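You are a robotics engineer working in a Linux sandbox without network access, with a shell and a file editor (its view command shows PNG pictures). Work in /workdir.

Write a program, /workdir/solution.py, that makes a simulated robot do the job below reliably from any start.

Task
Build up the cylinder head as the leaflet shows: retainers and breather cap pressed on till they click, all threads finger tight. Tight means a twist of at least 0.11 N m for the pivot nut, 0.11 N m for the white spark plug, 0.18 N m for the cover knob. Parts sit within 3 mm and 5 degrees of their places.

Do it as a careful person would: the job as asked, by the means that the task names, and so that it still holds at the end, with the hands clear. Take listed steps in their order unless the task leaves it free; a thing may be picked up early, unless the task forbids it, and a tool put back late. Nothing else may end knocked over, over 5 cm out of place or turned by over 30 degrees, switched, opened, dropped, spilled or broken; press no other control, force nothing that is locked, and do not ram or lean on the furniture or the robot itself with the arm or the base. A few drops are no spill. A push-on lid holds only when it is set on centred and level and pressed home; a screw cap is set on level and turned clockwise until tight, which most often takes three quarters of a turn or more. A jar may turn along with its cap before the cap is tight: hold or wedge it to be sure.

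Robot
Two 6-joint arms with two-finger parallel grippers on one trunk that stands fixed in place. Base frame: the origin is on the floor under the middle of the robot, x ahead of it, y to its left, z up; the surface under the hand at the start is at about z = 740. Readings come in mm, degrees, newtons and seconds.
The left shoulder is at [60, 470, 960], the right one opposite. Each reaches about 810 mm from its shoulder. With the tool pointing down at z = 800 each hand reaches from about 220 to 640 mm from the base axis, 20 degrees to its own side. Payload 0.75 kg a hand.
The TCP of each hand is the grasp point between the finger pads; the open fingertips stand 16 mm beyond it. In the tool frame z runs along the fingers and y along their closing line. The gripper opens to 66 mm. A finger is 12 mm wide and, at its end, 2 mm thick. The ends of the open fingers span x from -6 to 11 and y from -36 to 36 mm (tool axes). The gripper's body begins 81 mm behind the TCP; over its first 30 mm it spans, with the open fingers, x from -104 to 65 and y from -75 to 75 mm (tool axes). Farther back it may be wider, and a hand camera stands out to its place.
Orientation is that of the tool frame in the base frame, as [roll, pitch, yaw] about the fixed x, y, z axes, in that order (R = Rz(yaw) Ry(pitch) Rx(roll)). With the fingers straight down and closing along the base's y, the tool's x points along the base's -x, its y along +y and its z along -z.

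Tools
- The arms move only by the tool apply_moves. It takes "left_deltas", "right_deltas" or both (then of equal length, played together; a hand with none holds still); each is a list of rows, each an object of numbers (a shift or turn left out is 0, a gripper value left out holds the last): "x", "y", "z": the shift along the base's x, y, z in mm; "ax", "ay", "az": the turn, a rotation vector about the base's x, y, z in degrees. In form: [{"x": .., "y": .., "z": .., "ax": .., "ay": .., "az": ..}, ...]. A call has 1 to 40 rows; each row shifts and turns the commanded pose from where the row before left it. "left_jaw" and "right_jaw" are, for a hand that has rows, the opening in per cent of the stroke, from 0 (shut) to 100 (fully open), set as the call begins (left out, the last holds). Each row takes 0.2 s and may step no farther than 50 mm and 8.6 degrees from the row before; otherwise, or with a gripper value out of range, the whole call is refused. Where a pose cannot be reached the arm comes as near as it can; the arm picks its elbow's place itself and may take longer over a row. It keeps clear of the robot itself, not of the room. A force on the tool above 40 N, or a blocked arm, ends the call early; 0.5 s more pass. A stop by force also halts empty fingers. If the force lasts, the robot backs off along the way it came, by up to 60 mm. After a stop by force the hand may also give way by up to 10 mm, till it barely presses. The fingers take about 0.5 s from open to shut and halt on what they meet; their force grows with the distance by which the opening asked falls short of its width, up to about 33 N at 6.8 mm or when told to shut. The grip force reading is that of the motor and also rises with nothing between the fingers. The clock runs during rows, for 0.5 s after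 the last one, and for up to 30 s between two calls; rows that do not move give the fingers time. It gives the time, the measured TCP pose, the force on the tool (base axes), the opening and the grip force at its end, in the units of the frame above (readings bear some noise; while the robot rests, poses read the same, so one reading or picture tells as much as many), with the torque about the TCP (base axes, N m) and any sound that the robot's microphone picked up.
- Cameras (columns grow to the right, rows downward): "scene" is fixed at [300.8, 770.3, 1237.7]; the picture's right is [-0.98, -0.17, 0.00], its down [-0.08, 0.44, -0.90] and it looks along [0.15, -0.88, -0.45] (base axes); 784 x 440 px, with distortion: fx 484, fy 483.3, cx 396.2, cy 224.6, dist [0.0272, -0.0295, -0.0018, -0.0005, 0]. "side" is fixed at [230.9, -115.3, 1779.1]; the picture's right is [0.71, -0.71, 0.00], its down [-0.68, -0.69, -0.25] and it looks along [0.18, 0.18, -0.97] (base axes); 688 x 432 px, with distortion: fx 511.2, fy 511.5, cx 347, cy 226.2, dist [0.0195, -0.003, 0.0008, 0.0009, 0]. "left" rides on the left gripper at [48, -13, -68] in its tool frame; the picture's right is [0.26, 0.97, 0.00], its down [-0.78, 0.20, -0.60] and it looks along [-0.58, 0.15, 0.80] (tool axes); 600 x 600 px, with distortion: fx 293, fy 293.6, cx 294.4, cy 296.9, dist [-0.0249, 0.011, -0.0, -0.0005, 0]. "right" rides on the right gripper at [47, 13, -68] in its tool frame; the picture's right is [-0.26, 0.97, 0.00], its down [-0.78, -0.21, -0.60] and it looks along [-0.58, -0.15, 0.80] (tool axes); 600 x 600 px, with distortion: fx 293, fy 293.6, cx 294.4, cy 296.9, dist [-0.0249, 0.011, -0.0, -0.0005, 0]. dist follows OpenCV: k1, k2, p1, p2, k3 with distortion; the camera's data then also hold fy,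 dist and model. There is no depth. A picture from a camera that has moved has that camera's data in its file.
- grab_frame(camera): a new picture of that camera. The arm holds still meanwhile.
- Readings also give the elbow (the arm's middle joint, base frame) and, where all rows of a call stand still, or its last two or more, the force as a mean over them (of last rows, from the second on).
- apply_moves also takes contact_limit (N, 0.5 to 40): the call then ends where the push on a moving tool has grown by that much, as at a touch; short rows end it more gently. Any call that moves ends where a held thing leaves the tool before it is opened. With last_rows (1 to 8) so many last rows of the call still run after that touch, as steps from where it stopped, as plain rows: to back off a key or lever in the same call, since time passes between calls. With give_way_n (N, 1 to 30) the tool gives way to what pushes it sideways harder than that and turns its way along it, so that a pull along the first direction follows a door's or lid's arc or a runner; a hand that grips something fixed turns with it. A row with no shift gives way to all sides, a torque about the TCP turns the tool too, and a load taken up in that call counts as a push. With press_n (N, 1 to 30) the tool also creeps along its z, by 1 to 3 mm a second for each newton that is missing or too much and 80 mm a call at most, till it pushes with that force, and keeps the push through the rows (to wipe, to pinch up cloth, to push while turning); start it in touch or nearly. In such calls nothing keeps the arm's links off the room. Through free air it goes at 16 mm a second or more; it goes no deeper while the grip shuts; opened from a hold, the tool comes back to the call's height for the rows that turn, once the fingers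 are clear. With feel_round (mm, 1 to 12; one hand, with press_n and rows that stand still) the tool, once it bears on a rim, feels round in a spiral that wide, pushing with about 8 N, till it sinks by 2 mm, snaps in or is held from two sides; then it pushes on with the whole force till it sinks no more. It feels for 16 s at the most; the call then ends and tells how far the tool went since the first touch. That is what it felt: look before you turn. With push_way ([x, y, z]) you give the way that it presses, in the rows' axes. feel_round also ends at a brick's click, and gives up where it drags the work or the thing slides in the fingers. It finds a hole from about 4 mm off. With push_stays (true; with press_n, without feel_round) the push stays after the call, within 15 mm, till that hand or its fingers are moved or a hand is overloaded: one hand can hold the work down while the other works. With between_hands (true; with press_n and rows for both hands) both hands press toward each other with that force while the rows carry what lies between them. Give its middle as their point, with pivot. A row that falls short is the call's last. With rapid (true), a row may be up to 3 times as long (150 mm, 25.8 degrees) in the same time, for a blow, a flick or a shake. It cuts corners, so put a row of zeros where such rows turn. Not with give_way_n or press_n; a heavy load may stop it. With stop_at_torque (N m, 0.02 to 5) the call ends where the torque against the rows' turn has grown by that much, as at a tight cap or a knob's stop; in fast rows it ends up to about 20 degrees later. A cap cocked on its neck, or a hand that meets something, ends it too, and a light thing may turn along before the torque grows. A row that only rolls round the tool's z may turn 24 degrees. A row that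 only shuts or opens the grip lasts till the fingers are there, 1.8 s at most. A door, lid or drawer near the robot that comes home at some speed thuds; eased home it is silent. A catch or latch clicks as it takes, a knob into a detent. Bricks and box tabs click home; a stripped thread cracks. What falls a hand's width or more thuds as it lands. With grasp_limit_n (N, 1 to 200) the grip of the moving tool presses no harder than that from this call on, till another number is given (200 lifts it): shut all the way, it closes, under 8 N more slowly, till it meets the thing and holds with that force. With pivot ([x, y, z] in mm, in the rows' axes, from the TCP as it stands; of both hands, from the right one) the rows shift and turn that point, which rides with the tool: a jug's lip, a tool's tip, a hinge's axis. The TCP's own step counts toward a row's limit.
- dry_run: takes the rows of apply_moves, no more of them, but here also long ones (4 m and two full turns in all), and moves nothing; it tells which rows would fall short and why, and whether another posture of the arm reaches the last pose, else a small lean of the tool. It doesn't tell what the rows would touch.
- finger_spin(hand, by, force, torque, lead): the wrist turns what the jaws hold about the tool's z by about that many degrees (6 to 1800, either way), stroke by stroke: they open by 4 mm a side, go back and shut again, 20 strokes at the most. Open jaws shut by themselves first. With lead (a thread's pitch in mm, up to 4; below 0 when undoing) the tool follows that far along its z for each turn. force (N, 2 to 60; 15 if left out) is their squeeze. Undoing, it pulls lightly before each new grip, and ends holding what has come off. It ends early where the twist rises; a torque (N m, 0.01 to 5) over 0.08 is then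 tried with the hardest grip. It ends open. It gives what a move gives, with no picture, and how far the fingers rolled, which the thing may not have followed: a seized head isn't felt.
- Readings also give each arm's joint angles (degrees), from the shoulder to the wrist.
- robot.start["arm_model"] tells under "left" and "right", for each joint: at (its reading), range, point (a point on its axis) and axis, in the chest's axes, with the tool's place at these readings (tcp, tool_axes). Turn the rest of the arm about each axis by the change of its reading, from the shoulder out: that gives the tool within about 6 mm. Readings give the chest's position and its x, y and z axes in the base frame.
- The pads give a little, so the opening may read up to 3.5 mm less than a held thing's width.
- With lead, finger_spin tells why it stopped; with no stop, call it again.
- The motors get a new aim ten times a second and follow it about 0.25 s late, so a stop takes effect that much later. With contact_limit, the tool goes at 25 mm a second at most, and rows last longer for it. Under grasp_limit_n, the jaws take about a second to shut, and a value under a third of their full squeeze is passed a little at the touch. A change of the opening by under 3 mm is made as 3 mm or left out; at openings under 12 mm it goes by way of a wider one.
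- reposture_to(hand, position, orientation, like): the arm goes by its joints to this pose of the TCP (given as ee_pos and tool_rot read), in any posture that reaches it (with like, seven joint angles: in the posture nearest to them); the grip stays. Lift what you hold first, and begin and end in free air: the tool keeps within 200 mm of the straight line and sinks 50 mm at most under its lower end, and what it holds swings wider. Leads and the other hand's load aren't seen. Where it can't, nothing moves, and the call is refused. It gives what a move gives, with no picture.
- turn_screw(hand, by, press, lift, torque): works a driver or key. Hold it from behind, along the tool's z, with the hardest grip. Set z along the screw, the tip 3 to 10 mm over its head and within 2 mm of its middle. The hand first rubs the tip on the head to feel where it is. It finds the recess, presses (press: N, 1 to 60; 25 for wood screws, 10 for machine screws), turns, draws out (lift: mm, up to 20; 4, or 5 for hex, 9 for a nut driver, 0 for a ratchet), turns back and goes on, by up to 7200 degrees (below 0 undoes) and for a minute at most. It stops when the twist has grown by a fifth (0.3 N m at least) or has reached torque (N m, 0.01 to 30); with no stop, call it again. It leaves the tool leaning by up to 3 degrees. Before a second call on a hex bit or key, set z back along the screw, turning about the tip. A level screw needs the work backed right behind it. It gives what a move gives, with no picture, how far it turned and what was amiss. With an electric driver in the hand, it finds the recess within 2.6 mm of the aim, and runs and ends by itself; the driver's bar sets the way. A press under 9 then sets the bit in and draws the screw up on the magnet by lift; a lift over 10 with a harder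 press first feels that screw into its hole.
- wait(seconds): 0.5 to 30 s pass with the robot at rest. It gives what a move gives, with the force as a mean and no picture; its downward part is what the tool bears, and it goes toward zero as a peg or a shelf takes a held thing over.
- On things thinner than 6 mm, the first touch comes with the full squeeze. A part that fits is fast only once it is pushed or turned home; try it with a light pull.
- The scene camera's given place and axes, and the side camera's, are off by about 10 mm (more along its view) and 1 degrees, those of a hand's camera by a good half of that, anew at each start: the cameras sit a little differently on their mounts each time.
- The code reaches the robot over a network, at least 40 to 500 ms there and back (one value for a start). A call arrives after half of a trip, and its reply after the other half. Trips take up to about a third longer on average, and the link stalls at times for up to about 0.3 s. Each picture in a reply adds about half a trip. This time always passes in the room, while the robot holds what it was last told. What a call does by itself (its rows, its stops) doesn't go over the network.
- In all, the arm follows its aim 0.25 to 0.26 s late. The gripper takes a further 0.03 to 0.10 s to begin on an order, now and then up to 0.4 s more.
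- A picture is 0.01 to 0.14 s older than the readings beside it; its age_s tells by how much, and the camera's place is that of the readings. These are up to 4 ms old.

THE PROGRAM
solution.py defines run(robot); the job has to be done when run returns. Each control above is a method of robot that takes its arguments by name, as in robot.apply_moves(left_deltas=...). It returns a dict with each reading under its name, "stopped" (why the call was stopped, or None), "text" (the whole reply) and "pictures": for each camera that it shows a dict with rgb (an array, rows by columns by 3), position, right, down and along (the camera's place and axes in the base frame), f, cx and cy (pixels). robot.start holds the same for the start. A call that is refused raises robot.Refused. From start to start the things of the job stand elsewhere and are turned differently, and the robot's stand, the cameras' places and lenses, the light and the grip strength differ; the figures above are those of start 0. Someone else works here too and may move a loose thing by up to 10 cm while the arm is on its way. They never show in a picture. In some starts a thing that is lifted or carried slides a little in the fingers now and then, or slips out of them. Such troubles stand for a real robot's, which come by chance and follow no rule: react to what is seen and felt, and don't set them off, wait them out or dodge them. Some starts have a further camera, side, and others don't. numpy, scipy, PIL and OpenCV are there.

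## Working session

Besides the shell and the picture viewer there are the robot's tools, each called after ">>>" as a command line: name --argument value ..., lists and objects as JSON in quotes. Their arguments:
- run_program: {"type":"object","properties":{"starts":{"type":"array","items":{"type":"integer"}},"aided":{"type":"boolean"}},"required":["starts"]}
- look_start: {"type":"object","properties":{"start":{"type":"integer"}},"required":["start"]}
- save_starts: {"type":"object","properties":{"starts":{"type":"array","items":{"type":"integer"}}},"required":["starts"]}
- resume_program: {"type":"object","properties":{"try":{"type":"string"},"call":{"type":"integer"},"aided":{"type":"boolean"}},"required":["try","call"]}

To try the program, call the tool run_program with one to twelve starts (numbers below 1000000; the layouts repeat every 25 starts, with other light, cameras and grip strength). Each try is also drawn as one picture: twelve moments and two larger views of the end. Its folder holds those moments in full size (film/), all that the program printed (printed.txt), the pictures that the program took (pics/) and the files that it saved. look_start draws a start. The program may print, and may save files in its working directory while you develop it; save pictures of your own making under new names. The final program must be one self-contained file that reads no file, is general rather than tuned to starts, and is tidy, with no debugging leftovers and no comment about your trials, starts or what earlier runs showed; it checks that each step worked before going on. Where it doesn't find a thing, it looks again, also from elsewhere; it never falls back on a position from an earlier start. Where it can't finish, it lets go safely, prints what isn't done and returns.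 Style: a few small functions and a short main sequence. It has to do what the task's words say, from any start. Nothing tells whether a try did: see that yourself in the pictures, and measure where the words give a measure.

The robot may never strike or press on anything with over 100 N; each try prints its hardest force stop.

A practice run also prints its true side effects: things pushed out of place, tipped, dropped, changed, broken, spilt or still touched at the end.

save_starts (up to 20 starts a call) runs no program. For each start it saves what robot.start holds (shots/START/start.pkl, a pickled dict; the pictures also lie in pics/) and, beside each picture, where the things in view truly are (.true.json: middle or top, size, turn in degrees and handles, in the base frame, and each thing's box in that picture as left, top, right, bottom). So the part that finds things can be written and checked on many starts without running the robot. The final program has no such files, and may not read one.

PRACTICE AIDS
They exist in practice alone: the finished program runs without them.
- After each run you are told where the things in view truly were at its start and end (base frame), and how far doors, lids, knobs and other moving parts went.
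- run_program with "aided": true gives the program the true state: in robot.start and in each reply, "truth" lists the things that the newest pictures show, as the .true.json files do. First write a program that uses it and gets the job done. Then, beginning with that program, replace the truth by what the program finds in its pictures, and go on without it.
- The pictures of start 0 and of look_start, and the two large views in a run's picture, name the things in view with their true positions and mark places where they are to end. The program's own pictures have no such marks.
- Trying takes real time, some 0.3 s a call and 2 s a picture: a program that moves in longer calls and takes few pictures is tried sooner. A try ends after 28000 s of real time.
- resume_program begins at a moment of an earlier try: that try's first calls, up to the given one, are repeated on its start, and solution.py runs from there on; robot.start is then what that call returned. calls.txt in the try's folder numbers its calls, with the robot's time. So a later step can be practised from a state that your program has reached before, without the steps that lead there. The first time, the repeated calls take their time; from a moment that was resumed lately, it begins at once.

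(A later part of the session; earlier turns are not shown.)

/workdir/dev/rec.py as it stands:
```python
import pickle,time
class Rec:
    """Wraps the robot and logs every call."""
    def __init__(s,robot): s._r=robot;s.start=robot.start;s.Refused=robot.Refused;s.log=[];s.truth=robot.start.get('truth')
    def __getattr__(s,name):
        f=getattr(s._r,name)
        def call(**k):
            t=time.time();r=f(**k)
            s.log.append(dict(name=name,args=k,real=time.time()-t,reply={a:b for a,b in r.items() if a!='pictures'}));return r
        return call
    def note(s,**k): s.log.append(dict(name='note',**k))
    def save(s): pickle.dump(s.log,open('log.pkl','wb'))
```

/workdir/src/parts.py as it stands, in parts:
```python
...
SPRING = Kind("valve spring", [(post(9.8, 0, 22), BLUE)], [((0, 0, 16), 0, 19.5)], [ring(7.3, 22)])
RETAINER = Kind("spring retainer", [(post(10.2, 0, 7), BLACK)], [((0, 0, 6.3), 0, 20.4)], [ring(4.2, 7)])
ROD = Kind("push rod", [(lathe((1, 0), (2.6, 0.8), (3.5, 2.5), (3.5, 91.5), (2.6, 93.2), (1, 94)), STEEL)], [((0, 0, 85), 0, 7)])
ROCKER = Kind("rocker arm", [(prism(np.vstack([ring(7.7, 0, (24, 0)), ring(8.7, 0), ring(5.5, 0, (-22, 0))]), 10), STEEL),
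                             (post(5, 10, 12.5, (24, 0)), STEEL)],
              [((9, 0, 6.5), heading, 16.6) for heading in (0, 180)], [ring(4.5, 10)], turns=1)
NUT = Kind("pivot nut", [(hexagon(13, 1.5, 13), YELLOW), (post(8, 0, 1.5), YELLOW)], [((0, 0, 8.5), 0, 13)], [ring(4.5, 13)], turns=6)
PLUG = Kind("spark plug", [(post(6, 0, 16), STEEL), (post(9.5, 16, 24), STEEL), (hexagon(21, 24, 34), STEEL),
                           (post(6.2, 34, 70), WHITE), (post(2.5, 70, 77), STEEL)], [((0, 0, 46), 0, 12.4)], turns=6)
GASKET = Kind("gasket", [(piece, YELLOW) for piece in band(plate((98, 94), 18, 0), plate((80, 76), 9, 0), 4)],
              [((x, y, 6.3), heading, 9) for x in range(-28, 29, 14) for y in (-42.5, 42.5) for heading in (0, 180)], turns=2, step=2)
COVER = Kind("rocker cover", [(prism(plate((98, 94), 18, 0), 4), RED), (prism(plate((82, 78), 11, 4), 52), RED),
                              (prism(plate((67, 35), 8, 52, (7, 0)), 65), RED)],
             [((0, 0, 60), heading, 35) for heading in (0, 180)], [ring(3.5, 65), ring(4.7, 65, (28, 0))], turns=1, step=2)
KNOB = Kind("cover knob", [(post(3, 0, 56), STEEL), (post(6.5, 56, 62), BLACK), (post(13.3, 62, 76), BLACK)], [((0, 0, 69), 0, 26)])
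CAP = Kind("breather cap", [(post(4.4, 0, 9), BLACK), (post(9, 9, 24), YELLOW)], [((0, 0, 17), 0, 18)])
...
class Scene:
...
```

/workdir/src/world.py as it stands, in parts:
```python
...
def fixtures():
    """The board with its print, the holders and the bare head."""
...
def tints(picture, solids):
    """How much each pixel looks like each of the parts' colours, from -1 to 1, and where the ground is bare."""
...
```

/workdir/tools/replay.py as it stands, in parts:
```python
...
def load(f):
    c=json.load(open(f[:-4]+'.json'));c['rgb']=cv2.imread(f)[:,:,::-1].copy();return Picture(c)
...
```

```bash
cd /workdir; cat dev/phys.py; cat solution.py; cat tools/over.py tools/mont.py tools/replay.py; ls runs | head -80
```

```text
import sys,pickle,time; sys.path[:0]=['/workdir/src','/workdir/dev']
from plan import *
from rec import Rec
np.set_printoptions(suppress=True,linewidth=200,precision=1)
LOG=None
def say(*a):
    global LOG
    if LOG is None: LOG=open('log.txt','w')
    print(len([e for e in W.robot.log if e['name']!='note'])+W.first,*a,file=LOG,flush=True)
NAMES={'valve spring':SPRING,'spring retainer':RETAINER,'push rod':ROD,'rocker arm':ROCKER,'pivot nut':NUT,'white spark plug':PLUG,'cork gasket':GASKET,'rocker cover':COVER,'cover knob':KNOB,'breather cap':CAP}
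class W: first=0
def truth():
    for e in W.robot.log[::-1]:
        if e['name']=='grab_frame': return things(e['reply']['truth'])
    return things(W.robot.start['truth'])
def things(t): return t['things'] if isinstance(t,dict) else t
def true_pose(t):
    k=NAMES[t['name']];R=turn((t['yaw']+90)*Z);return pose(np.array(t['centre'])-W.H-R@k.middle,R)
def told(kind,at):
    c=[t for t in truth() if NAMES.get(t['name']) is kind]
    if not c: return None
    t=min(c,key=lambda t:norm(t['centre']-W.H-at));return f"{t['name']} {true_pose(t)[:3,3]} yaw {(t['yaw']+270)%360-180} tilt {t['tilt']}"
def show(p): return f"{p[:3,3]} z{np.degrees(p[:2,2])} yaw {bearing(p[:,0]):.0f}"
def setup(robot):
    W.robot=robot=Rec(robot);T=truth();W.H=np.r_[[t for t in T if 'head' in t['name']][0]['centre'][:2],750]
    W.scene=scene=Scene();work=find_board([Picture(p) for p in robot.start['pictures'].values()])
    W.arms={s:Arm(robot,s,work,scene) for s in('left','right')};W.work=work
    for t in T:
        if t['name'] in NAMES:
            free=[p for p in scene.parts if p.kind is NAMES[t['name']] and p.pose is None]
            if free: free[0].pose=true_pose(t);free[0].tilt=t['tilt']
    for a in W.arms.values():
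        a.anchor();p=a.look(True);say('look',a.side,p.finger_share,p.share)
def save(tag):
    n=len([e for e in W.robot.log if e['name']!='note'])+W.first
    for a in W.arms.values(): a.robot=None;a.reply=None
    pickle.dump((n,W.H,W.work,[(p.pose,p.done) for p in W.scene.parts],{s:{k:v for k,v in a.__dict__.items() if k not in('scene','held')}|{'held':a.held and W.scene.parts.index(a.held)} for s,a in W.arms.items()}),open(f'state_{tag}.pkl','wb'))
    for a in W.arms.values(): a.robot=W.robot
    W.robot.save();say('saved',tag)
def restore(robot,path):
    W.robot=Rec(robot);W.first,W.H,W.work,parts,arms=pickle.load(open(path,'rb'));W.scene=Scene();W.arms={};W.robot.note(first=W.first)
    for p,(a,b) in zip(W.scene.parts,parts): p.pose,p.done=a,b
    for s,d in arms.items():
        a=W.arms[s]=Arm.__new__(Arm);a.__dict__.update(d);a.bias=d.get('bias',np.zeros(6));a.robot,a.scene=W.robot,W.scene;a.held=None if d['held'] is None else W.scene.parts[d['held']]
    r=W.robot.wait(seconds=.5)
    for a in W.arms.values(): a.read(r)
def look(arm,fingers=False,**k):
    p=arm.look(fingers);W.robot.note(pose=p.pose,seat=arm.cal.seat(),tool=arm.tool,gap=arm.gap,share=p.share,hold=arm.hold if arm.held else None,held=arm.held and arm.held.kind.name,side=arm.side,**k);return p
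def refit(part,pictures,spread=(2,2,.5,1,1,5)):
    mid=apply(part.pose,part.kind.middle)
    def at(x): x=x*spread;return pose(x[:3])@about(mid,x[3:])@part.pose
    x,_,share=fit([(p,part.kind.shape) for p in pictures],lambda x:[inv(p.pose)@at(x) for p in pictures],np.zeros(6),(7,4,2,2))
    return at(x),share
def inhand(arm,picture,spread=(1.5,.4,1,1.5,3,3)):
    def at(x): x=x*spread;return pose(x[:3])@about(PAD,x[3:])@arm.hold
    x,_,share=fit([(picture,arm.held.kind.shape)],lambda x:[inv(arm.cal.seat())@at(x)],np.zeros(6),(9,5,3,2))
    return at(x),share,x*spread
def choose(part,arms,leans=(0,12,24,34,-12,-24),goal=None):
    k=part.kind;out=[];goal=part.goal if goal is None else goal
    s1=nearby(W.scene.obstacles(part),part.pose[:3,3]);s2=nearby(W.scene.obstacles(part),goal[:3,3])
    for arm in arms:
        for (m,h,w),lean in itertools.product(k.grips,leans):
            G=grip_frame(np.add(m,Z*abs(lean)/20),h,lean);A=[f@G for f in spun(part.pose,k.turns)];B=[f@G for f in spun(goal,24 if k.turns>2 else k.turns)]
            a,i=best_pose(arm,A,w+OPENING,s1)
            if i is None or a==np.inf: continue
            b,j=best_pose(arm,B,w+4,s2)
            if b<np.inf: out.append((a+b,arm,G,w,A[i]@inv(G),B[j]@inv(G),lean))
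    return min(out,key=lambda o:o[0]) if out else None
def state(arm):
    r,s=arm.reply,arm.side
    return f"pad {apply(arm.tool,PAD)} F {r[s+'_force']} T {r[s+'_wrist_torque']} gap {arm.gap} {r['stopped'] or ''} "+' | '.join(l for l in r['text'].split('\n') if not l.startswith(('left','right','time_s','chest','truth','stops so')))[:400]
def servo(arm,goal,point=PAD,tol=(.6,1.2),n=5):
    o=[]
    for k in range(n):
        p=look(arm,tag='servo');m=apply(goal,point)-apply(arm.tool,point);o.append(str(m))
        if norm(m[:2])<tol[0] and abs(m[2])<tol[1]: break
        arm.move([arm.steer(goal,point,tol[1])]);o.append('>'+str(apply(goal,point)-apply(arm.tool,point)))
    say('  servo',f'{p.share:.2f}',*o);return p
def pick(arm,part,G,w,start):
    part.pose=start
    arm.travel(arm.joints(lifted(start@G,40)),jaw=66);p=look(arm,True,tag='pre');f,sh=refit(part,[p]);say(' pre',f'{p.share:.2f} {p.finger_share:.2f} fit {show(f)} {sh:.2f} |',told(part.kind,start[:3,3]))
    arm.glide(lifted(start@G,12),jaw=min(66,w+OPENING));p2=look(arm,tag='near');f,sh=refit(part,[p,p2]);say(' near',f'{p2.share:.2f} fit {show(f)} {sh:.2f}')
    arm.move([arm.steer(lifted(start@G,1))]);servo(arm,start@G,tol=(1,.8))
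    arm.grip(0);arm.hold=inv(arm.tool)@start;arm.hold[1,3]=inv(G)[1,3];arm.held=part
    arm.rise(42 if part.kind is ROD else 25);p=look(arm,tag='held');h,sh,x=inhand(arm,p);say(' held',f'gap {arm.gap} {p.share:.2f} inhand {x} {sh:.2f} pred {show(arm.tool@arm.hold)} |',told(part.kind,start[:3,3]+30*Z))
def hover(arm,goal,height,use=True):
    part=arm.held;W.last=999
    def aim(h): return pose(np.r_[goal[:2,3],h],goal[:3,:3])@inv(arm.hold)
    arm.travel(arm.joints(aim(height+20)))
    p=look(arm,tag='hover');hh,sh,x=inhand(arm,p);say(' hover',f'{p.share:.2f} inhand {x} {sh:.2f} pred {show(arm.tool@arm.hold)} fit {show(arm.tool@hh)} |',told(part.kind,goal[:3,3]))
    if use: arm.hold=hh
    arm.glide(aim(height+6));p=servo(arm,aim(height),arm.hold[:3,3],(.6,2));say(' over',f'pred {show(arm.tool@arm.hold)} |',told(part.kind,goal[:3,3]))
    return aim
def down(arm,aim,h,force=0,**k):
    now=arm.tool@arm.hold;tip=arm.hold[:3,3];goal=pose((aim(h)@arm.hold)[:3,3]-now[:3,3])@arm.tool
    path=[arm.steer(goal,tip,2)] if now[2,3]-h<12 else arm.line(arm.tool,goal,arm.q)
    if now[2,3]>getattr(W,'last',999)+6: raise Setback('blocked')
    W.last=h
    arm.move(path,pace=.3,push=arm.lean_on(-force*Z,tip),learn=0,**k);s=state(arm);look(arm,tag='down');say(' down to',h,force,show(arm.tool@arm.hold),s,'|',told(arm.held.kind,aim(h)[:3,3]))
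def release(arm,more=6,up=45):
    part=arm.held;part.pose=arm.tool@arm.hold
    if (np.abs(arm.aim-arm.q)-SLACK).max()>.3: arm.move([arm.q],learn=0)
    arm.grip(arm.gap+more);arm.held=None;say(' open',state(arm));arm.rise(up);look(arm,tag='after');say(' after',apply(arm.tool,PAD),told(part.kind,part.pose[:3,3]))
TIP=np.array([3.5,0,15])
def poke(arm,part,at,gap,forces):
    TIP=np.array([3.5-4.9*np.clip(arm.tool[2,0]*15,-1,1),0,15])
    tool=pose(at-apply(arm.tool,TIP))@arm.tool;arm.grip(gap);servo(arm,lifted(tool,4),TIP,(.7,2));arm.move([arm.steer(tool,TIP)],push=arm.lean_on(-2*Z,TIP));q=arm.q
    for f in forces:
        arm.move([q],pace=.3,push=arm.lean_on(-f*Z,TIP));say(' poke',f,state(arm))
        if arm.reply.get('heard'): break
    arm.move([arm.q]);say(' relax',state(arm));arm.rise(40);look(arm,tag='after');say(' after',apply(arm.tool,PAD),told(part.kind,at))
def park(arm):
    s=1 if arm.side=='left' else -1;arm.travel(np.array([-s*10.,-25,125,0,70,0]))
def spin(arm,**k):
    r=arm.call('finger_spin',hand=arm.side,**k);arm.aim=arm.q-sag(arm.q);say(' spin',k,state(arm));look(arm,tag='spun');say('   ',told(arm.held.kind,apply(arm.tool,PAD)))

def arc(arm,tool,axis,a,b,dz=0):
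    n=int(abs(b-a)/6)+1;path=[];q=arm.q
    for t in np.arange(1,n+1)/n:
        q=arm.joints(lifted(about(axis,(a+(b-a)*t)*Z)@tool,dz*t),q)
        if q is None: raise Setback('arc')
        path.append(q)
    return path
import sys; sys.path.insert(0,'/workdir/dev')
from phys import *
def run(robot):
    out=[]
    try:
        setup(robot);A=W.arms
        for p in W.scene.parts: p.pose=None
        for s,sg in(('left',1),('right',-1)):
            if s=='left': park(A['right'])
            else: park(A['left'])
            arm=A[s]
            for x,y in((-90,90),(-90,300),(110,300),(110,90)):
                c,q=vantage(arm,(x,y*sg,0),270)
                if q is None: say('no vantage',s,x,y);continue
                arm.travel(q);p=look(arm,True);say(s,x,y,round(c,1),q,f'{p.share:.2f} {p.finger_share:.2f}',np.array(arm.cal.debug),arm.cal.state[:16])
                out.append(dict(call=len([e for e in W.robot.log if e['name']!='note']),side=s,pose=p.pose,blind=p.blind,share=p.share,truth=truth(),H=W.H))
    finally: W.robot.save();pickle.dump(out,open('survey.pkl','wb'))
"""over.py run out crop scale cols calls...: pictures with the model drawn (crop round the pads)"""
import sys; sys.path[:0]=['/workdir/tools','/workdir/dev']
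from replay import *
from parts import *
KINDS={k.name:k for k in(SPRING,RETAINER,ROD,ROCKER,NUT,PLUG,GASKET,COVER,KNOB,CAP)}
def entries(run):
    L=pickle.load(open(f'{run}/log.pkl','rb'));fs=[f for f in sorted(glob.glob(run+'/pics/*.png'),key=lambda f:int(f.split('/')[-1].split('_')[0])) if '/000_' not in f]
    first=L[0].get('first',64 if '010' in run else 0)
    G=[k for k,e in enumerate(L) if e['name']=='grab_frame'];fs=fs[len(fs)-len(G):];out={}
    for f,k in zip(fs,G):
        n=L[k+1] if k+1<len(L) and L[k+1]['name']=='note' else {}
        out[first+sum(e['name']!='note' for e in L[:k+1])]=dict(n,f=f,truth=L[k]['reply'].get('truth'))
    return out
if __name__=='__main__':
    run,out,crop,sc,cols=sys.argv[1:6];crop,sc,cols=int(crop),float(sc),int(cols);E=entries(run);ims=[]
    for a in sys.argv[6:]:
        e=E[int(a.rstrip('n'))];p=load(e['f']);p.blind=moved([faces(f) for f in fingers(e['gap'],2.2,.5)],inv(e['seat']))
        im=cv2.resize((255*(p.rgb[:,:,::-1]/255.)**.65).astype(np.uint8),None,fx=sc,fy=sc,interpolation=cv2.INTER_CUBIC)
        if a[-1]!='n':
            draw(p,FIX,inv(e['pose']),im,sc,(0,255,0))
            if e['held']: draw(p,KINDS[e['held']].shape,inv(e['seat'])@e['hold'],im,sc)
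        c=p.pixels(apply(inv(e['seat']),(e['hold'][:3,3]+PAD)/2 if e['held'] else PAD+5*Z));u,v=np.clip(c-crop/2,0,600-crop)
        im=im[int(v*sc):int(v*sc)+int(crop*sc),int(u*sc):int(u*sc)+int(crop*sc)][::-1,::-1].copy();cv2.putText(im,a,(4,14),0,.5,(0,255,255));ims.append(im)
    ims+=[ims[0]*0]*(-len(ims)%cols);cv2.imwrite(out,np.vstack([np.hstack(ims[k:k+cols]) for k in range(0,len(ims),cols)]))
import sys,cv2,numpy as np,os
# usage: mont.py out cols scale [rot] files...
out,cols,sc=sys.argv[1],int(sys.argv[2]),float(sys.argv[3]); fs=sys.argv[4:]
rot=False
if fs[0]=='rot': rot=True; fs=fs[1:]
ims=[]
for f in fs:
    im=cv2.imread(f)
    if rot: im=im[::-1,::-1].copy()
    im=cv2.resize(im,None,fx=sc,fy=sc,interpolation=cv2.INTER_CUBIC if sc>1 else cv2.INTER_AREA)
    cv2.putText(im,os.path.basename(f)[:-4],(4,14),0,0.5,(0,255,255),1); ims.append(im)
H=max(i.shape[0] for i in ims);W=max(i.shape[1] for i in ims)
rows=(len(ims)+cols-1)//cols
M=np.zeros((rows*H,cols*W,3),np.uint8)
for k,im in enumerate(ims): M[k//cols*H:k//cols*H+im.shape[0],k%cols*W:k%cols*W+im.shape[1]]=im
cv2.imwrite(out,M)
import sys,glob,pickle,json,time; sys.path.insert(0,'/workdir/src')
from kin import *
np.set_printoptions(suppress=True,linewidth=200,precision=2)
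MOUNT=pickle.load(open('/workdir/v/mount.pkl','rb'))
def load(f):
    c=json.load(open(f[:-4]+'.json'));c['rgb']=cv2.imread(f)[:,:,::-1].copy();return Picture(c)
def draw(pic,shape,frame,im=None,sc=1,col=(255,0,255)):
    if im is None: im=cv2.resize(pic.rgb[:,:,::-1],None,fx=sc,fy=sc,interpolation=cv2.INTER_CUBIC)
    for u,v in pic.outline(shape,frame)[1]: cv2.circle(im,(int(((u+.5)*sc-.5)*16),int(((v+.5)*sc-.5)*16)),12,col,-1,cv2.LINE_AA,4)
    return im
def shoulder(h): return np.array([60,470 if h=='left' else -470,960.])
FIX=fixtures()
if __name__=='__main__':
  out={}
  for d in sorted(glob.glob('runs/005_*')):
    L=pickle.load(open(d+'/log.pkl','rb'));H=pickle.load(open(d+'/info.pkl','rb'))[0];G=[e for e in L if e['name']=='grab_frame']
    fs=[f for f in sorted(glob.glob(d+'/pics/*.png')) if '000_' not in f]
    for h in('left','right'):
        cal=Calibration(pose(H+[15,-20,750]-shoulder(h)),MOUNT[h]);o=[];D=[];t=time.time()
        for f,e in zip(fs,G):
            if h not in f[-10:]: continue
            pic=load(f);q=inverse(pose(-shoulder(h))@pic.pose@inv(MOUNT[h]),np.array([0,0,0,0,90,0]));gap=e['last'][h+'_finger_gap']
            cal.travel(q);pic.blind=moved([faces(c) for c in fingers(gap,2.2,.5)],inv(cal.seat()))
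            s=cal.learn(pic,FIX,lambda s:inv(cal.tool(q,s)@cal.seat(s)));o.append(f'{s:.2f}/{cal.debug[0]:.0f}/{cal.debug[1]:.0f}');D.append((f,gap,q,s))
        print(d[9:],h[0],' '.join(o));print('      ',cal.state[:16].round(1),np.sqrt(np.diag(cal.spread))[4:10],round(time.time()-t));out[d,h]=cal.state,cal.spread,D
  pickle.dump(out,open('v/handeye.pkl','wb'))
003_start0
004_start11
005_start1
005_start13
005_start21
005_start3
005_start30
005_start7
006_start11
007_start11
008_start11
008_start3
008_start30
009_start3
010_start3
011_start11
011_start3
012_start3
013_start3
014_start3
015_start11
015_start3
015_start30
016_start11
016_start3
016_start30
016_start7
017_start3
018_start3
019_start3
020_start25
020_start26
020_start27
020_start28
020_start29
020_start30
020_start31
020_start32
020_start33
020_start34
020_start35
020_start36
021_start38
021_start40
021_start41
021_start42
021_start43
021_start44
021_start45
021_start46
021_start47
021_start48
021_start49
```

```bash
cd /workdir; cat > tools/surv.py <<'EOF'
import sys; sys.path[:0]=['/workdir/tools','/workdir/dev']
from replay import *
from plan import *
NAMES={'valve spring':SPRING,'spring retainer':RETAINER,'push rod':ROD,'rocker arm':ROCKER,'pivot nut':NUT,'white spark plug':PLUG,'cork gasket':GASKET,'rocker cover':COVER,'cover knob':KNOB,'breather cap':CAP}
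RUNS={int(d.split('start')[1])%25:d for d in sorted(glob.glob('/workdir/runs/02[01]_*'))}
def things(t): return t['things'] if isinstance(t,dict) else t
def survey(L):
    d=RUNS[L];S=pickle.load(open(d+'/survey.pkl','rb'))
    fs=[f for f in sorted(glob.glob(d+'/pics/*.png'),key=lambda f:int(f.split('/')[-1].split('_')[0])) if '/000_' not in f][-len(S):]
    P=[];T={}
    for f,e in zip(fs,S):
        p=load(f);p.pose=e['pose'];p.blind=e['blind'];p.share=e['share'];p.f=f;p.side=e['side'];P.append(p)
        for t in things(e['truth']):
            c=np.array(t['centre'])-e['H']
            T[t['name'],tuple(np.round(c/3))]=dict(t,c=c)
    out=[]
    for t in T.values():
        if not any(o['name']==t['name'] and norm(o['c']-t['c'])<6 for o in out): out.append(t)
    return P,out
if __name__=='__main__':
    for L in sorted(RUNS):
        P,T=survey(L);print(L,len(P),[round(p.share,2) for p in P],len([t for t in T if t['name'] in NAMES]))
EOF
python3 tools/surv.py; python3 - <<'EOF'
import sys; sys.path[:0]=['/workdir/tools']
from surv import *
P,T=survey(18)
for t in T: print({k:v for k,v in t.items() if k not in('centre','box')})
import os
os.system('python3 tools/mont.py v/a.png 4 0.8 rot '+' '.join(p.f for p in P))
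EOF
```

```text
0 8 [np.float64(0.9), np.float64(0.95), np.float64(0.95), np.float64(0.84), np.float64(0.85), np.float64(0.85), np.float64(0.98), np.float64(0.87)] 15
1 8 [np.float64(0.87), np.float64(0.96), np.float64(0.85), np.float64(0.79), np.float64(0.9), np.float64(0.83), np.float64(0.77), np.float64(0.82)] 15
2 8 [np.float64(0.87), np.float64(0.95), np.float64(0.87), np.float64(0.85), np.float64(0.91), np.float64(0.83), np.float64(0.82), np.float64(0.87)] 15
3 8 [np.float64(0.89), np.float64(0.96), np.float64(0.93), np.float64(0.88), np.float64(0.88), np.float64(0.83), np.float64(0.99), np.float64(0.89)] 15
4 8 [np.float64(0.93), np.float64(1.0), np.float64(0.92), np.float64(0.88), np.float64(0.87), np.float64(0.83), np.float64(0.88), np.float64(0.88)] 15
5 8 [np.float64(0.93), np.float64(0.98), np.float64(0.95), np.float64(0.88), np.float64(0.9), np.float64(0.84), np.float64(0.83), np.float64(0.9)] 15
6 8 [np.float64(0.92), np.float64(0.98), np.float64(0.9), np.float64(0.87), np.float64(0.88), np.float64(0.83), np.float64(0.9), np.float64(0.9)] 15
7 8 [np.float64(0.9), np.float64(0.99), np.float64(0.91), np.float64(0.84), np.float64(0.91), np.float64(0.91), np.float64(0.88), np.float64(0.87)] 15
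8 8 [np.float64(0.87), np.float64(0.96), np.float64(0.93), np.float64(0.81), np.float64(0.87), np.float64(0.81), np.float64(0.92), np.float64(0.89)] 15
9 8 [np.float64(0.92), np.float64(0.96), np.float64(0.97), np.float64(0.85), np.float64(0.84), np.float64(0.81), np.float64(0.95), np.float64(0.88)] 15
10 8 [np.float64(0.93), np.float64(0.99), np.float64(0.97), np.float64(0.9), np.float64(0.85), np.float64(0.8), np.float64(0.91), np.float64(0.88)] 15
11 8 [np.float64(0.92), np.float64(0.97), np.float64(0.89), np.float64(0.87), np.float64(0.89), np.float64(0.85), np.float64(0.82), np.float64(0.88)] 15
13 8 [np.float64(0.91), np.float64(0.96), np.float64(0.94), np.float64(0.87), np.float64(0.87), np.float64(0.85), np.float64(0.98), np.float64(0.83)] 15
15 8 [np.float64(0.9), np.float64(0.98), np.float64(0.97), np.float64(0.84), np.float64(0.89), np.float64(0.85), np.float64(0.84), np.float64(0.89)] 15
16 8 [np.float64(0.91), np.float64(0.94), np.float64(0.97), np.float64(0.77), np.float64(0.88), np.float64(0.92), np.float64(0.93), np.float64(0.86)] 15
17 8 [np.float64(0.92), np.float64(0.96), np.float64(0.96), np.float64(0.89), np.float64(0.87), np.float64(0.86), np.float64(0.94), np.float64(0.86)] 15
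18 8 [np.float64(0.93), np.float64(0.97), np.float64(0.96), np.float64(0.87), np.float64(0.87), np.float64(0.81), np.float64(0.93), np.float64(0.86)] 15
19 8 [np.float64(0.89), np.float64(0.99), np.float64(0.9), np.float64(0.82), np.float64(0.88), np.float64(0.83), np.float64(0.91), np.float64(0.89)] 15
20 8 [np.float64(0.89), np.float64(0.97), np.float64(0.94), np.float64(0.88), np.float64(0.85), np.float64(0.86), np.float64(0.98), np.float64(0.88)] 15
21 8 [np.float64(0.86), np.float64(0.98), np.float64(0.96), np.float64(0.79), np.float64(0.88), np.float64(0.83), np.float64(0.89), np.float64(0.89)] 15
22 8 [np.float64(0.9), np.float64(0.95), np.float64(0.92), np.float64(0.84), np.float64(0.9), np.float64(0.92), np.float64(0.89), np.float64(0.85)] 15
23 8 [np.float64(0.93), np.float64(0.96), np.float64(0.97), np.float64(0.87), np.float64(0.86), np.float64(0.9), np.float64(0.98), np.float64(0.82)] 15
24 8 [np.float64(0.93), np.float64(0.97), np.float64(0.91), np.float64(0.89), np.float64(0.93), np.float64(0.84), np.float64(0.81), np.float64(0.84)] 15
{'name': 'valve spring', 'size': [20.0, 19.0, 22.0], 'yaw': -161.0, 'tilt': 0, 'foot_top_z': [750.0, 772.0], 'c': array([-99., 159.,  11.])}
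{'name': 'push rod', 'size': [7.0, 7.0, 94.0], 'yaw': -90.0, 'tilt': 0, 'foot_top_z': [750.0, 844.0], 'c': array([ 80., 150.,  47.])}
{'name': 'rocker arm', 'size': [18.0, 60.0, 13.0], 'yaw': 135.0, 'tilt': 0, 'foot_top_z': [750.0, 764.0], 'c': array([-74., 211.,   7.])}
{'name': 'valve spring', 'size': [20.0, 19.0, 22.0], 'yaw': -21.0, 'tilt': 0, 'foot_top_z': [750.0, 772.0], 'c': array([-45., 110.,  11.])}
{'name': 'push rod', 'size': [7.0, 7.0, 94.0], 'yaw': -90.0, 'tilt': 0, 'foot_top_z': [750.0, 844.0], 'c': array([ 80., 200.,  47.])}
{'name': 'rocker arm', 'size': [18.0, 60.0, 13.0], 'yaw': -84.0, 'tilt': 90, 'foot_top_z': [739.0, 759.0], 'c': array([144., 192.,  -1.])}
{'name': 'cork gasket', 'size': [94.0, 98.0, 4.0], 'yaw': -90.0, 'tilt': 0, 'foot_top_z': [758.0, 762.0], 'c': array([ -75., -165.,   10.])}
{'name': 'rocker cover', 'size': [94.0, 98.0, 65.0], 'yaw': 174.0, 'tilt': 0, 'foot_top_z': [750.0, 815.0], 'c': array([ -50., -346.,   33.])}
{'name': 'spring retainer', 'size': [21.0, 20.0, 7.0], 'yaw': 50.0, 'tilt': 0, 'foot_top_z': [750.0, 757.0], 'c': array([-166.,   15.,    4.])}
{'name': 'pivot nut', 'size': [17.0, 16.0, 13.0], 'yaw': -164.0, 'tilt': 0, 'foot_top_z': [750.0, 763.0], 'c': array([-26., 352.,   7.])}
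{'name': 'spring retainer', 'size': [21.0, 20.0, 7.0], 'yaw': -71.0, 'tilt': 60, 'foot_top_z': [736.0, 764.0], 'c': array([129., 108.,   0.])}
{'name': 'pivot nut', 'size': [17.0, 16.0, 13.0], 'yaw': 148.0, 'tilt': 0, 'foot_top_z': [750.0, 763.0], 'c': array([ 40., 246.,   7.])}
{'name': 'white spark plug', 'size': [24.0, 21.0, 77.0], 'yaw': 156.0, 'tilt': 90, 'foot_top_z': [750.0, 771.0], 'c': array([  42., -218.,   11.])}
{'name': 'cover knob', 'size': [27.0, 27.0, 76.0], 'yaw': -29.0, 'tilt': 100, 'foot_top_z': [737.0, 782.0], 'c': array([109.,  24.,  10.])}
{'name': 'breather cap', 'size': [18.0, 18.0, 24.0], 'yaw': 150.0, 'tilt': 90, 'foot_top_z': [749.0, 770.0], 'c': array([ 117., -183.,    9.])}
{'name': 'cylinder head', 'size': [164.0, 160.0, 148.0], 'yaw': -90.0, 'tilt': 0, 'foot_top_z': [750.0, 898.0], 'c': array([ 0.,  0., 74.])}
{'name': 'engine leaflet', 'size': [420.0, 193.0, 265.0], 'yaw': -98.0, 'tilt': 0, 'foot_top_z': [740.0, 1005.0], 'c': array([ 297., -113.,  123.])}
```

View /workdir/v/a.png

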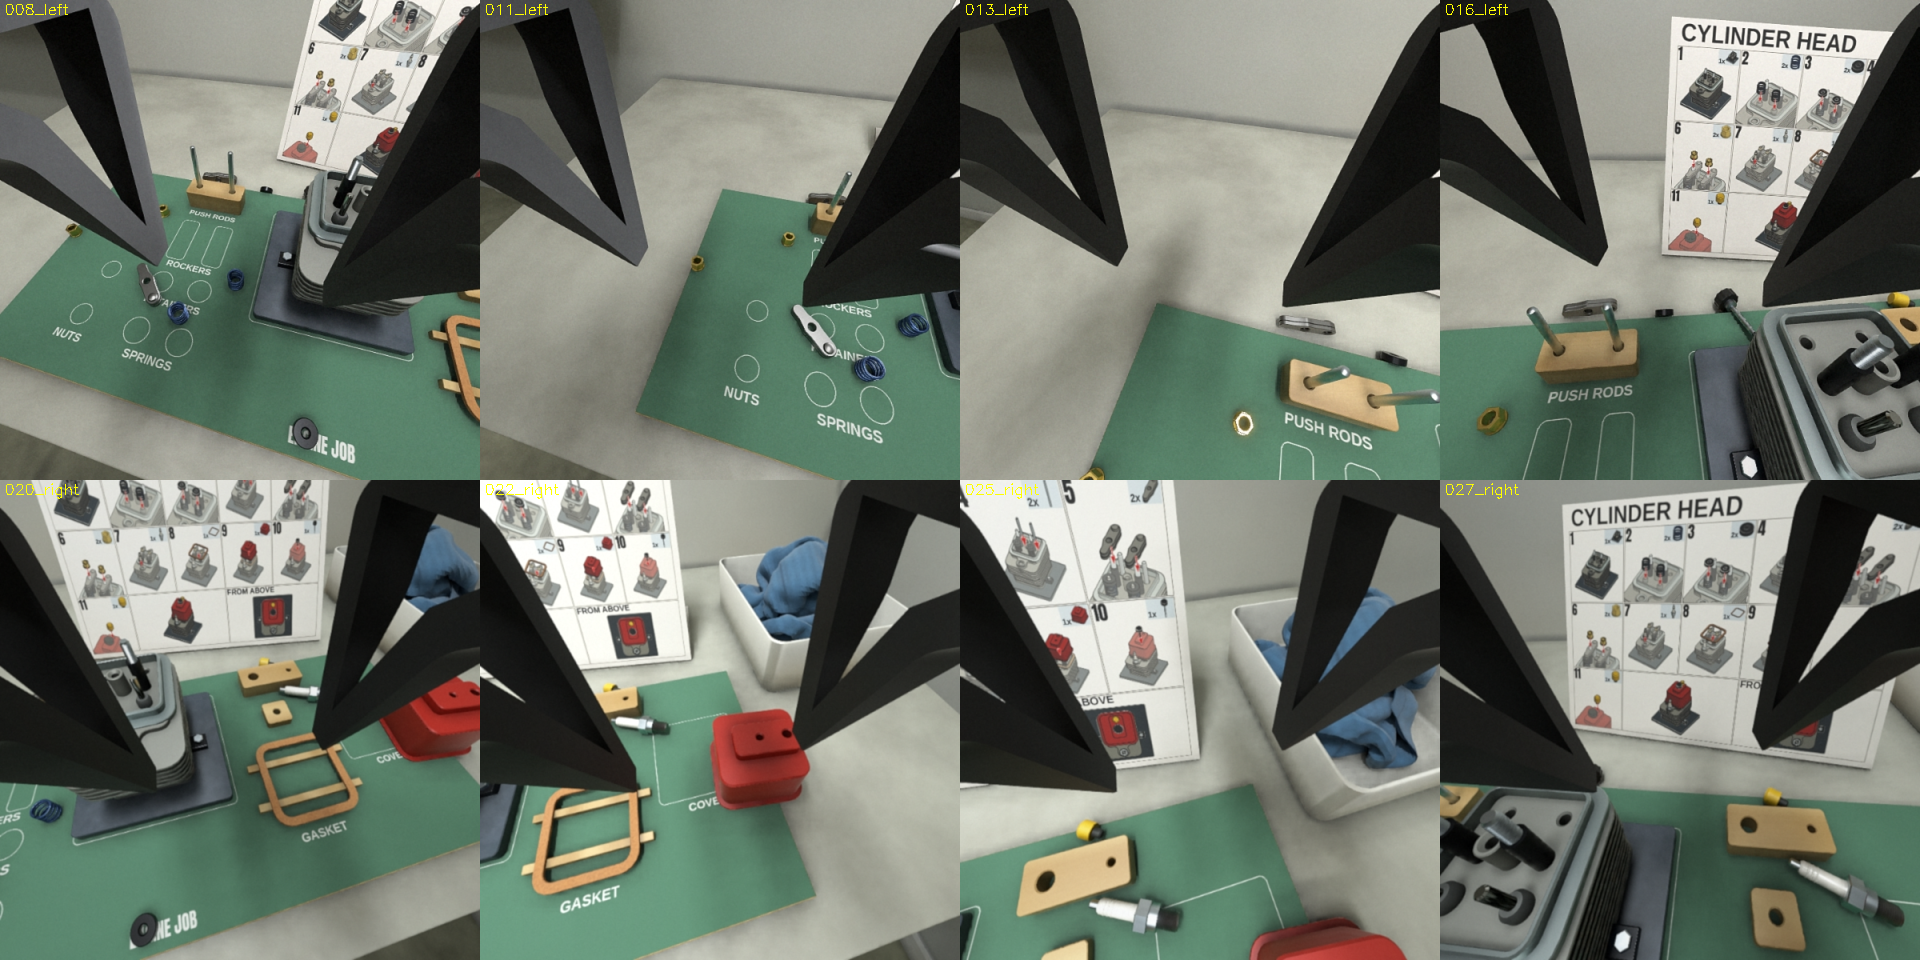

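```bash
cd /workdir; cat > tools/tint.py <<'EOF'
import sys; sys.path[:0]=['/workdir/tools']
from surv import *
S=Scene();ims=[]
for a in sys.argv[1:]:
    L,k=map(int,a.split('.'));P,T=survey(L);p=P[k];t=time.time()
    m,bare=tints(p,S.fixtures.solids+[S.leaflet]);print(time.time()-t)
    v=np.zeros((600,600,3));v[~bare]=40
    v[m[STEEL]>0]=(0,120,0)
    for k,c in((BLUE,(255,0,0)),(YELLOW,(0,255,255)),(RED,(0,0,255)),(BLACK,(255,0,255)),(WHITE,(255,255,255))): 
        w=np.clip(m[k],0,1)[...,None];v=v*(1-w)+w*np.array(c)
    ims.append(np.vstack([p.rgb[::-1,::-1,::-1],np.uint8(v)[::-1,::-1]]))
cv2.imwrite('v/a.png',cv2.resize(np.hstack(ims),None,fx=.8,fy=.8,interpolation=cv2.INTER_AREA))
EOF
python3 tools/tint.py 18.3 24.2 10.7 23.0
```

```text
0.18796396255493164
0.25243377685546875
0.12302803993225098
0.0694277286529541
```

View /workdir/v/a.png

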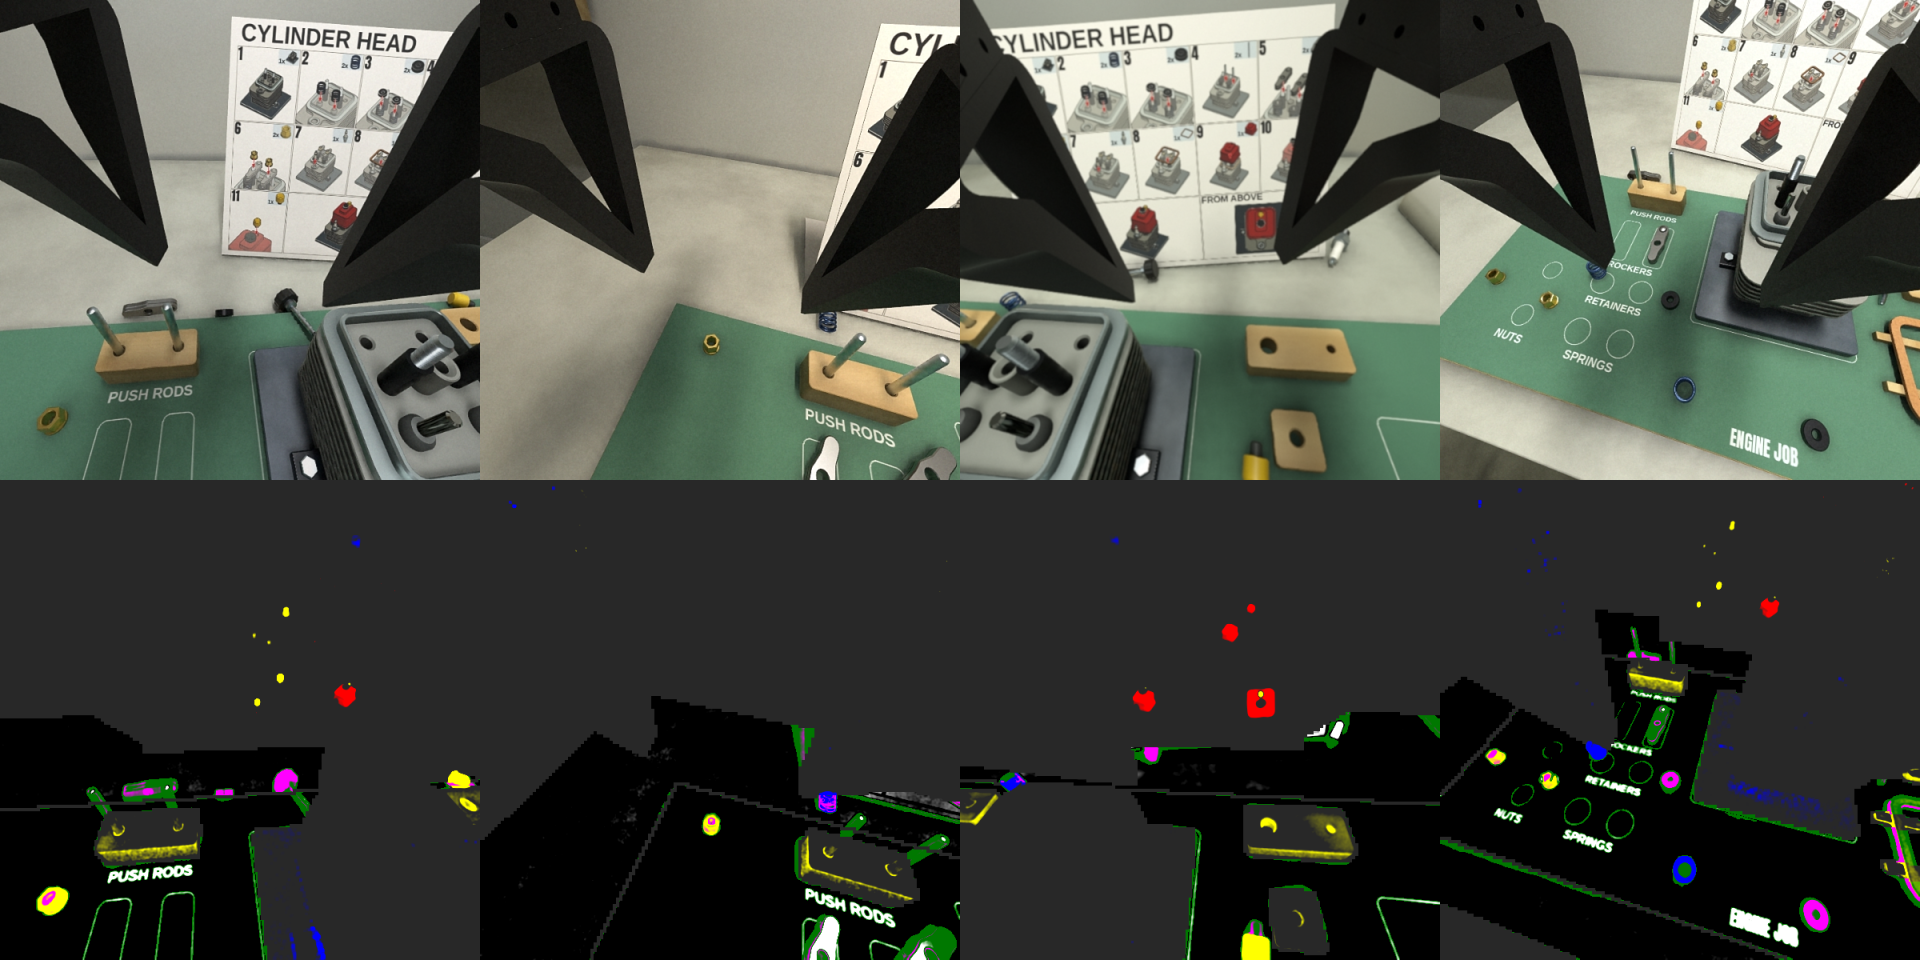

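```bash
cd /workdir; ls shots | tr '\n' ' '; cat tools/leaf.py | head -40; python3 - <<'EOF'
import cv2,glob,numpy as np
ims=[]
for L in range(25):
    d=[d for d in glob.glob('/workdir/shots/*') if int(d.split('/')[-1])%25==L][0]
    f=glob.glob(d+'/pics/*side.png')[0];im=cv2.imread(f)
    M=cv2.getRotationMatrix2D((344,216),45,1);M[:,2]+=(0,90)
    im=cv2.warpAffine(im,M,(688,600))[60:460,40:688]
    im=cv2.resize(im,None,fx=.6,fy=.6,interpolation=cv2.INTER_AREA);cv2.putText(im,str(L),(4,16),0,.6,(0,255,255),2);ims.append(im)
cv2.imwrite('/workdir/v/a.png',np.vstack([np.hstack(ims[k:k+5]) for k in range(0,25,5)]))
EOF
```

```text
0 1 10 11 12 13 14 15 16 17 18 19 2 20 21 22 23 24 3 4 5 6 7 8 9 import sys; sys.path.insert(0,'/workdir/tools')
from rect import *
D=[e for k,v in TR.items() if '004' in k for e in v[0] if e['share']>.75]
sift=cv2.SIFT_create();F=[]
for e in D:
    p=load(e['f']);k,d=sift.detectAndCompute(p.rgb,None);K=np.array([[p.focal[0],0,p.centre[0]],[0,p.focal[1],p.centre[1]],[0,0,1]])
    r=np.c_[cv2.undistortPoints(np.float32([a.pt for a in k])[:,None],K,p.dist)[:,0],np.ones(len(k))];F.append((e,unit(r@e['pose'][:3,:3].T),d))
P=[]
for (a,ra,da),(b,rb,db) in itertools.combinations(F,2):
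    for m,n in cv2.BFMatcher().knnMatch(da,db,k=2):
        if m.distance>.6*n.distance: continue
        u,v=ra[m.queryIdx],rb[m.trainIdx]
        if angle(u,v)<12: continue
        t=np.linalg.lstsq(np.c_[u,-v],b['pose'][:3,3]-a['pose'][:3,3],rcond=None)[0];p1,p2=a['pose'][:3,3]+t[0]*u,b['pose'][:3,3]+t[1]*v
        if norm(p1-p2)<1.5 and p1[0]>160 and p1[2]>5 and abs(p1[1])<260: P.append(p1)
P=np.array(P);w=np.ones(len(P),bool)
for th in(20,10,5,3,2): c=P[w].mean(0);n=np.linalg.svd(P[w]-c)[2][2];w=abs((P-c)@n)<th
n*=np.sign(n[2]);print(len(P),w.sum(),c,n,angle(n,Z),bearing(-n))
u=unit(np.cross(Z,n));v=np.cross(n,u);o=c-v*(c[2]+10)/v[2];print(o,u,v)
ims=[]
for name in('034_right','056_right'):
    e=[e for e in D if name in e['f']][0];ims.append(rectify(e,o+150*v,u,v,300,180,1.5) if 0 else None)
    a,b=np.meshgrid(np.arange(-300,300,.5),np.arange(340,-20,-.5));pic=load(e['f']);im=sample(pic.rgb[:,:,::-1].copy(),pic.pixels(apply(inv(e['pose']),o+a[...,None]*u+b[...,None]*v)))
    for x in range(-300,300,50): cv2.line(im,(2*x+600,0),(2*x+600,720),(0,0,255) if x==0 else (255,0,0),1);cv2.putText(im,str(x),(2*x+602,12),0,.4,(0,255,255))
    for y in range(0,340,50): cv2.line(im,(0,680-2*y),(1200,680-2*y),(255,0,0),1);cv2.putText(im,str(y),(2,678-2*y),0,.4,(0,255,255))
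    ims[-1]=im
cv2.imwrite('v/a.png',np.vstack(ims))
```

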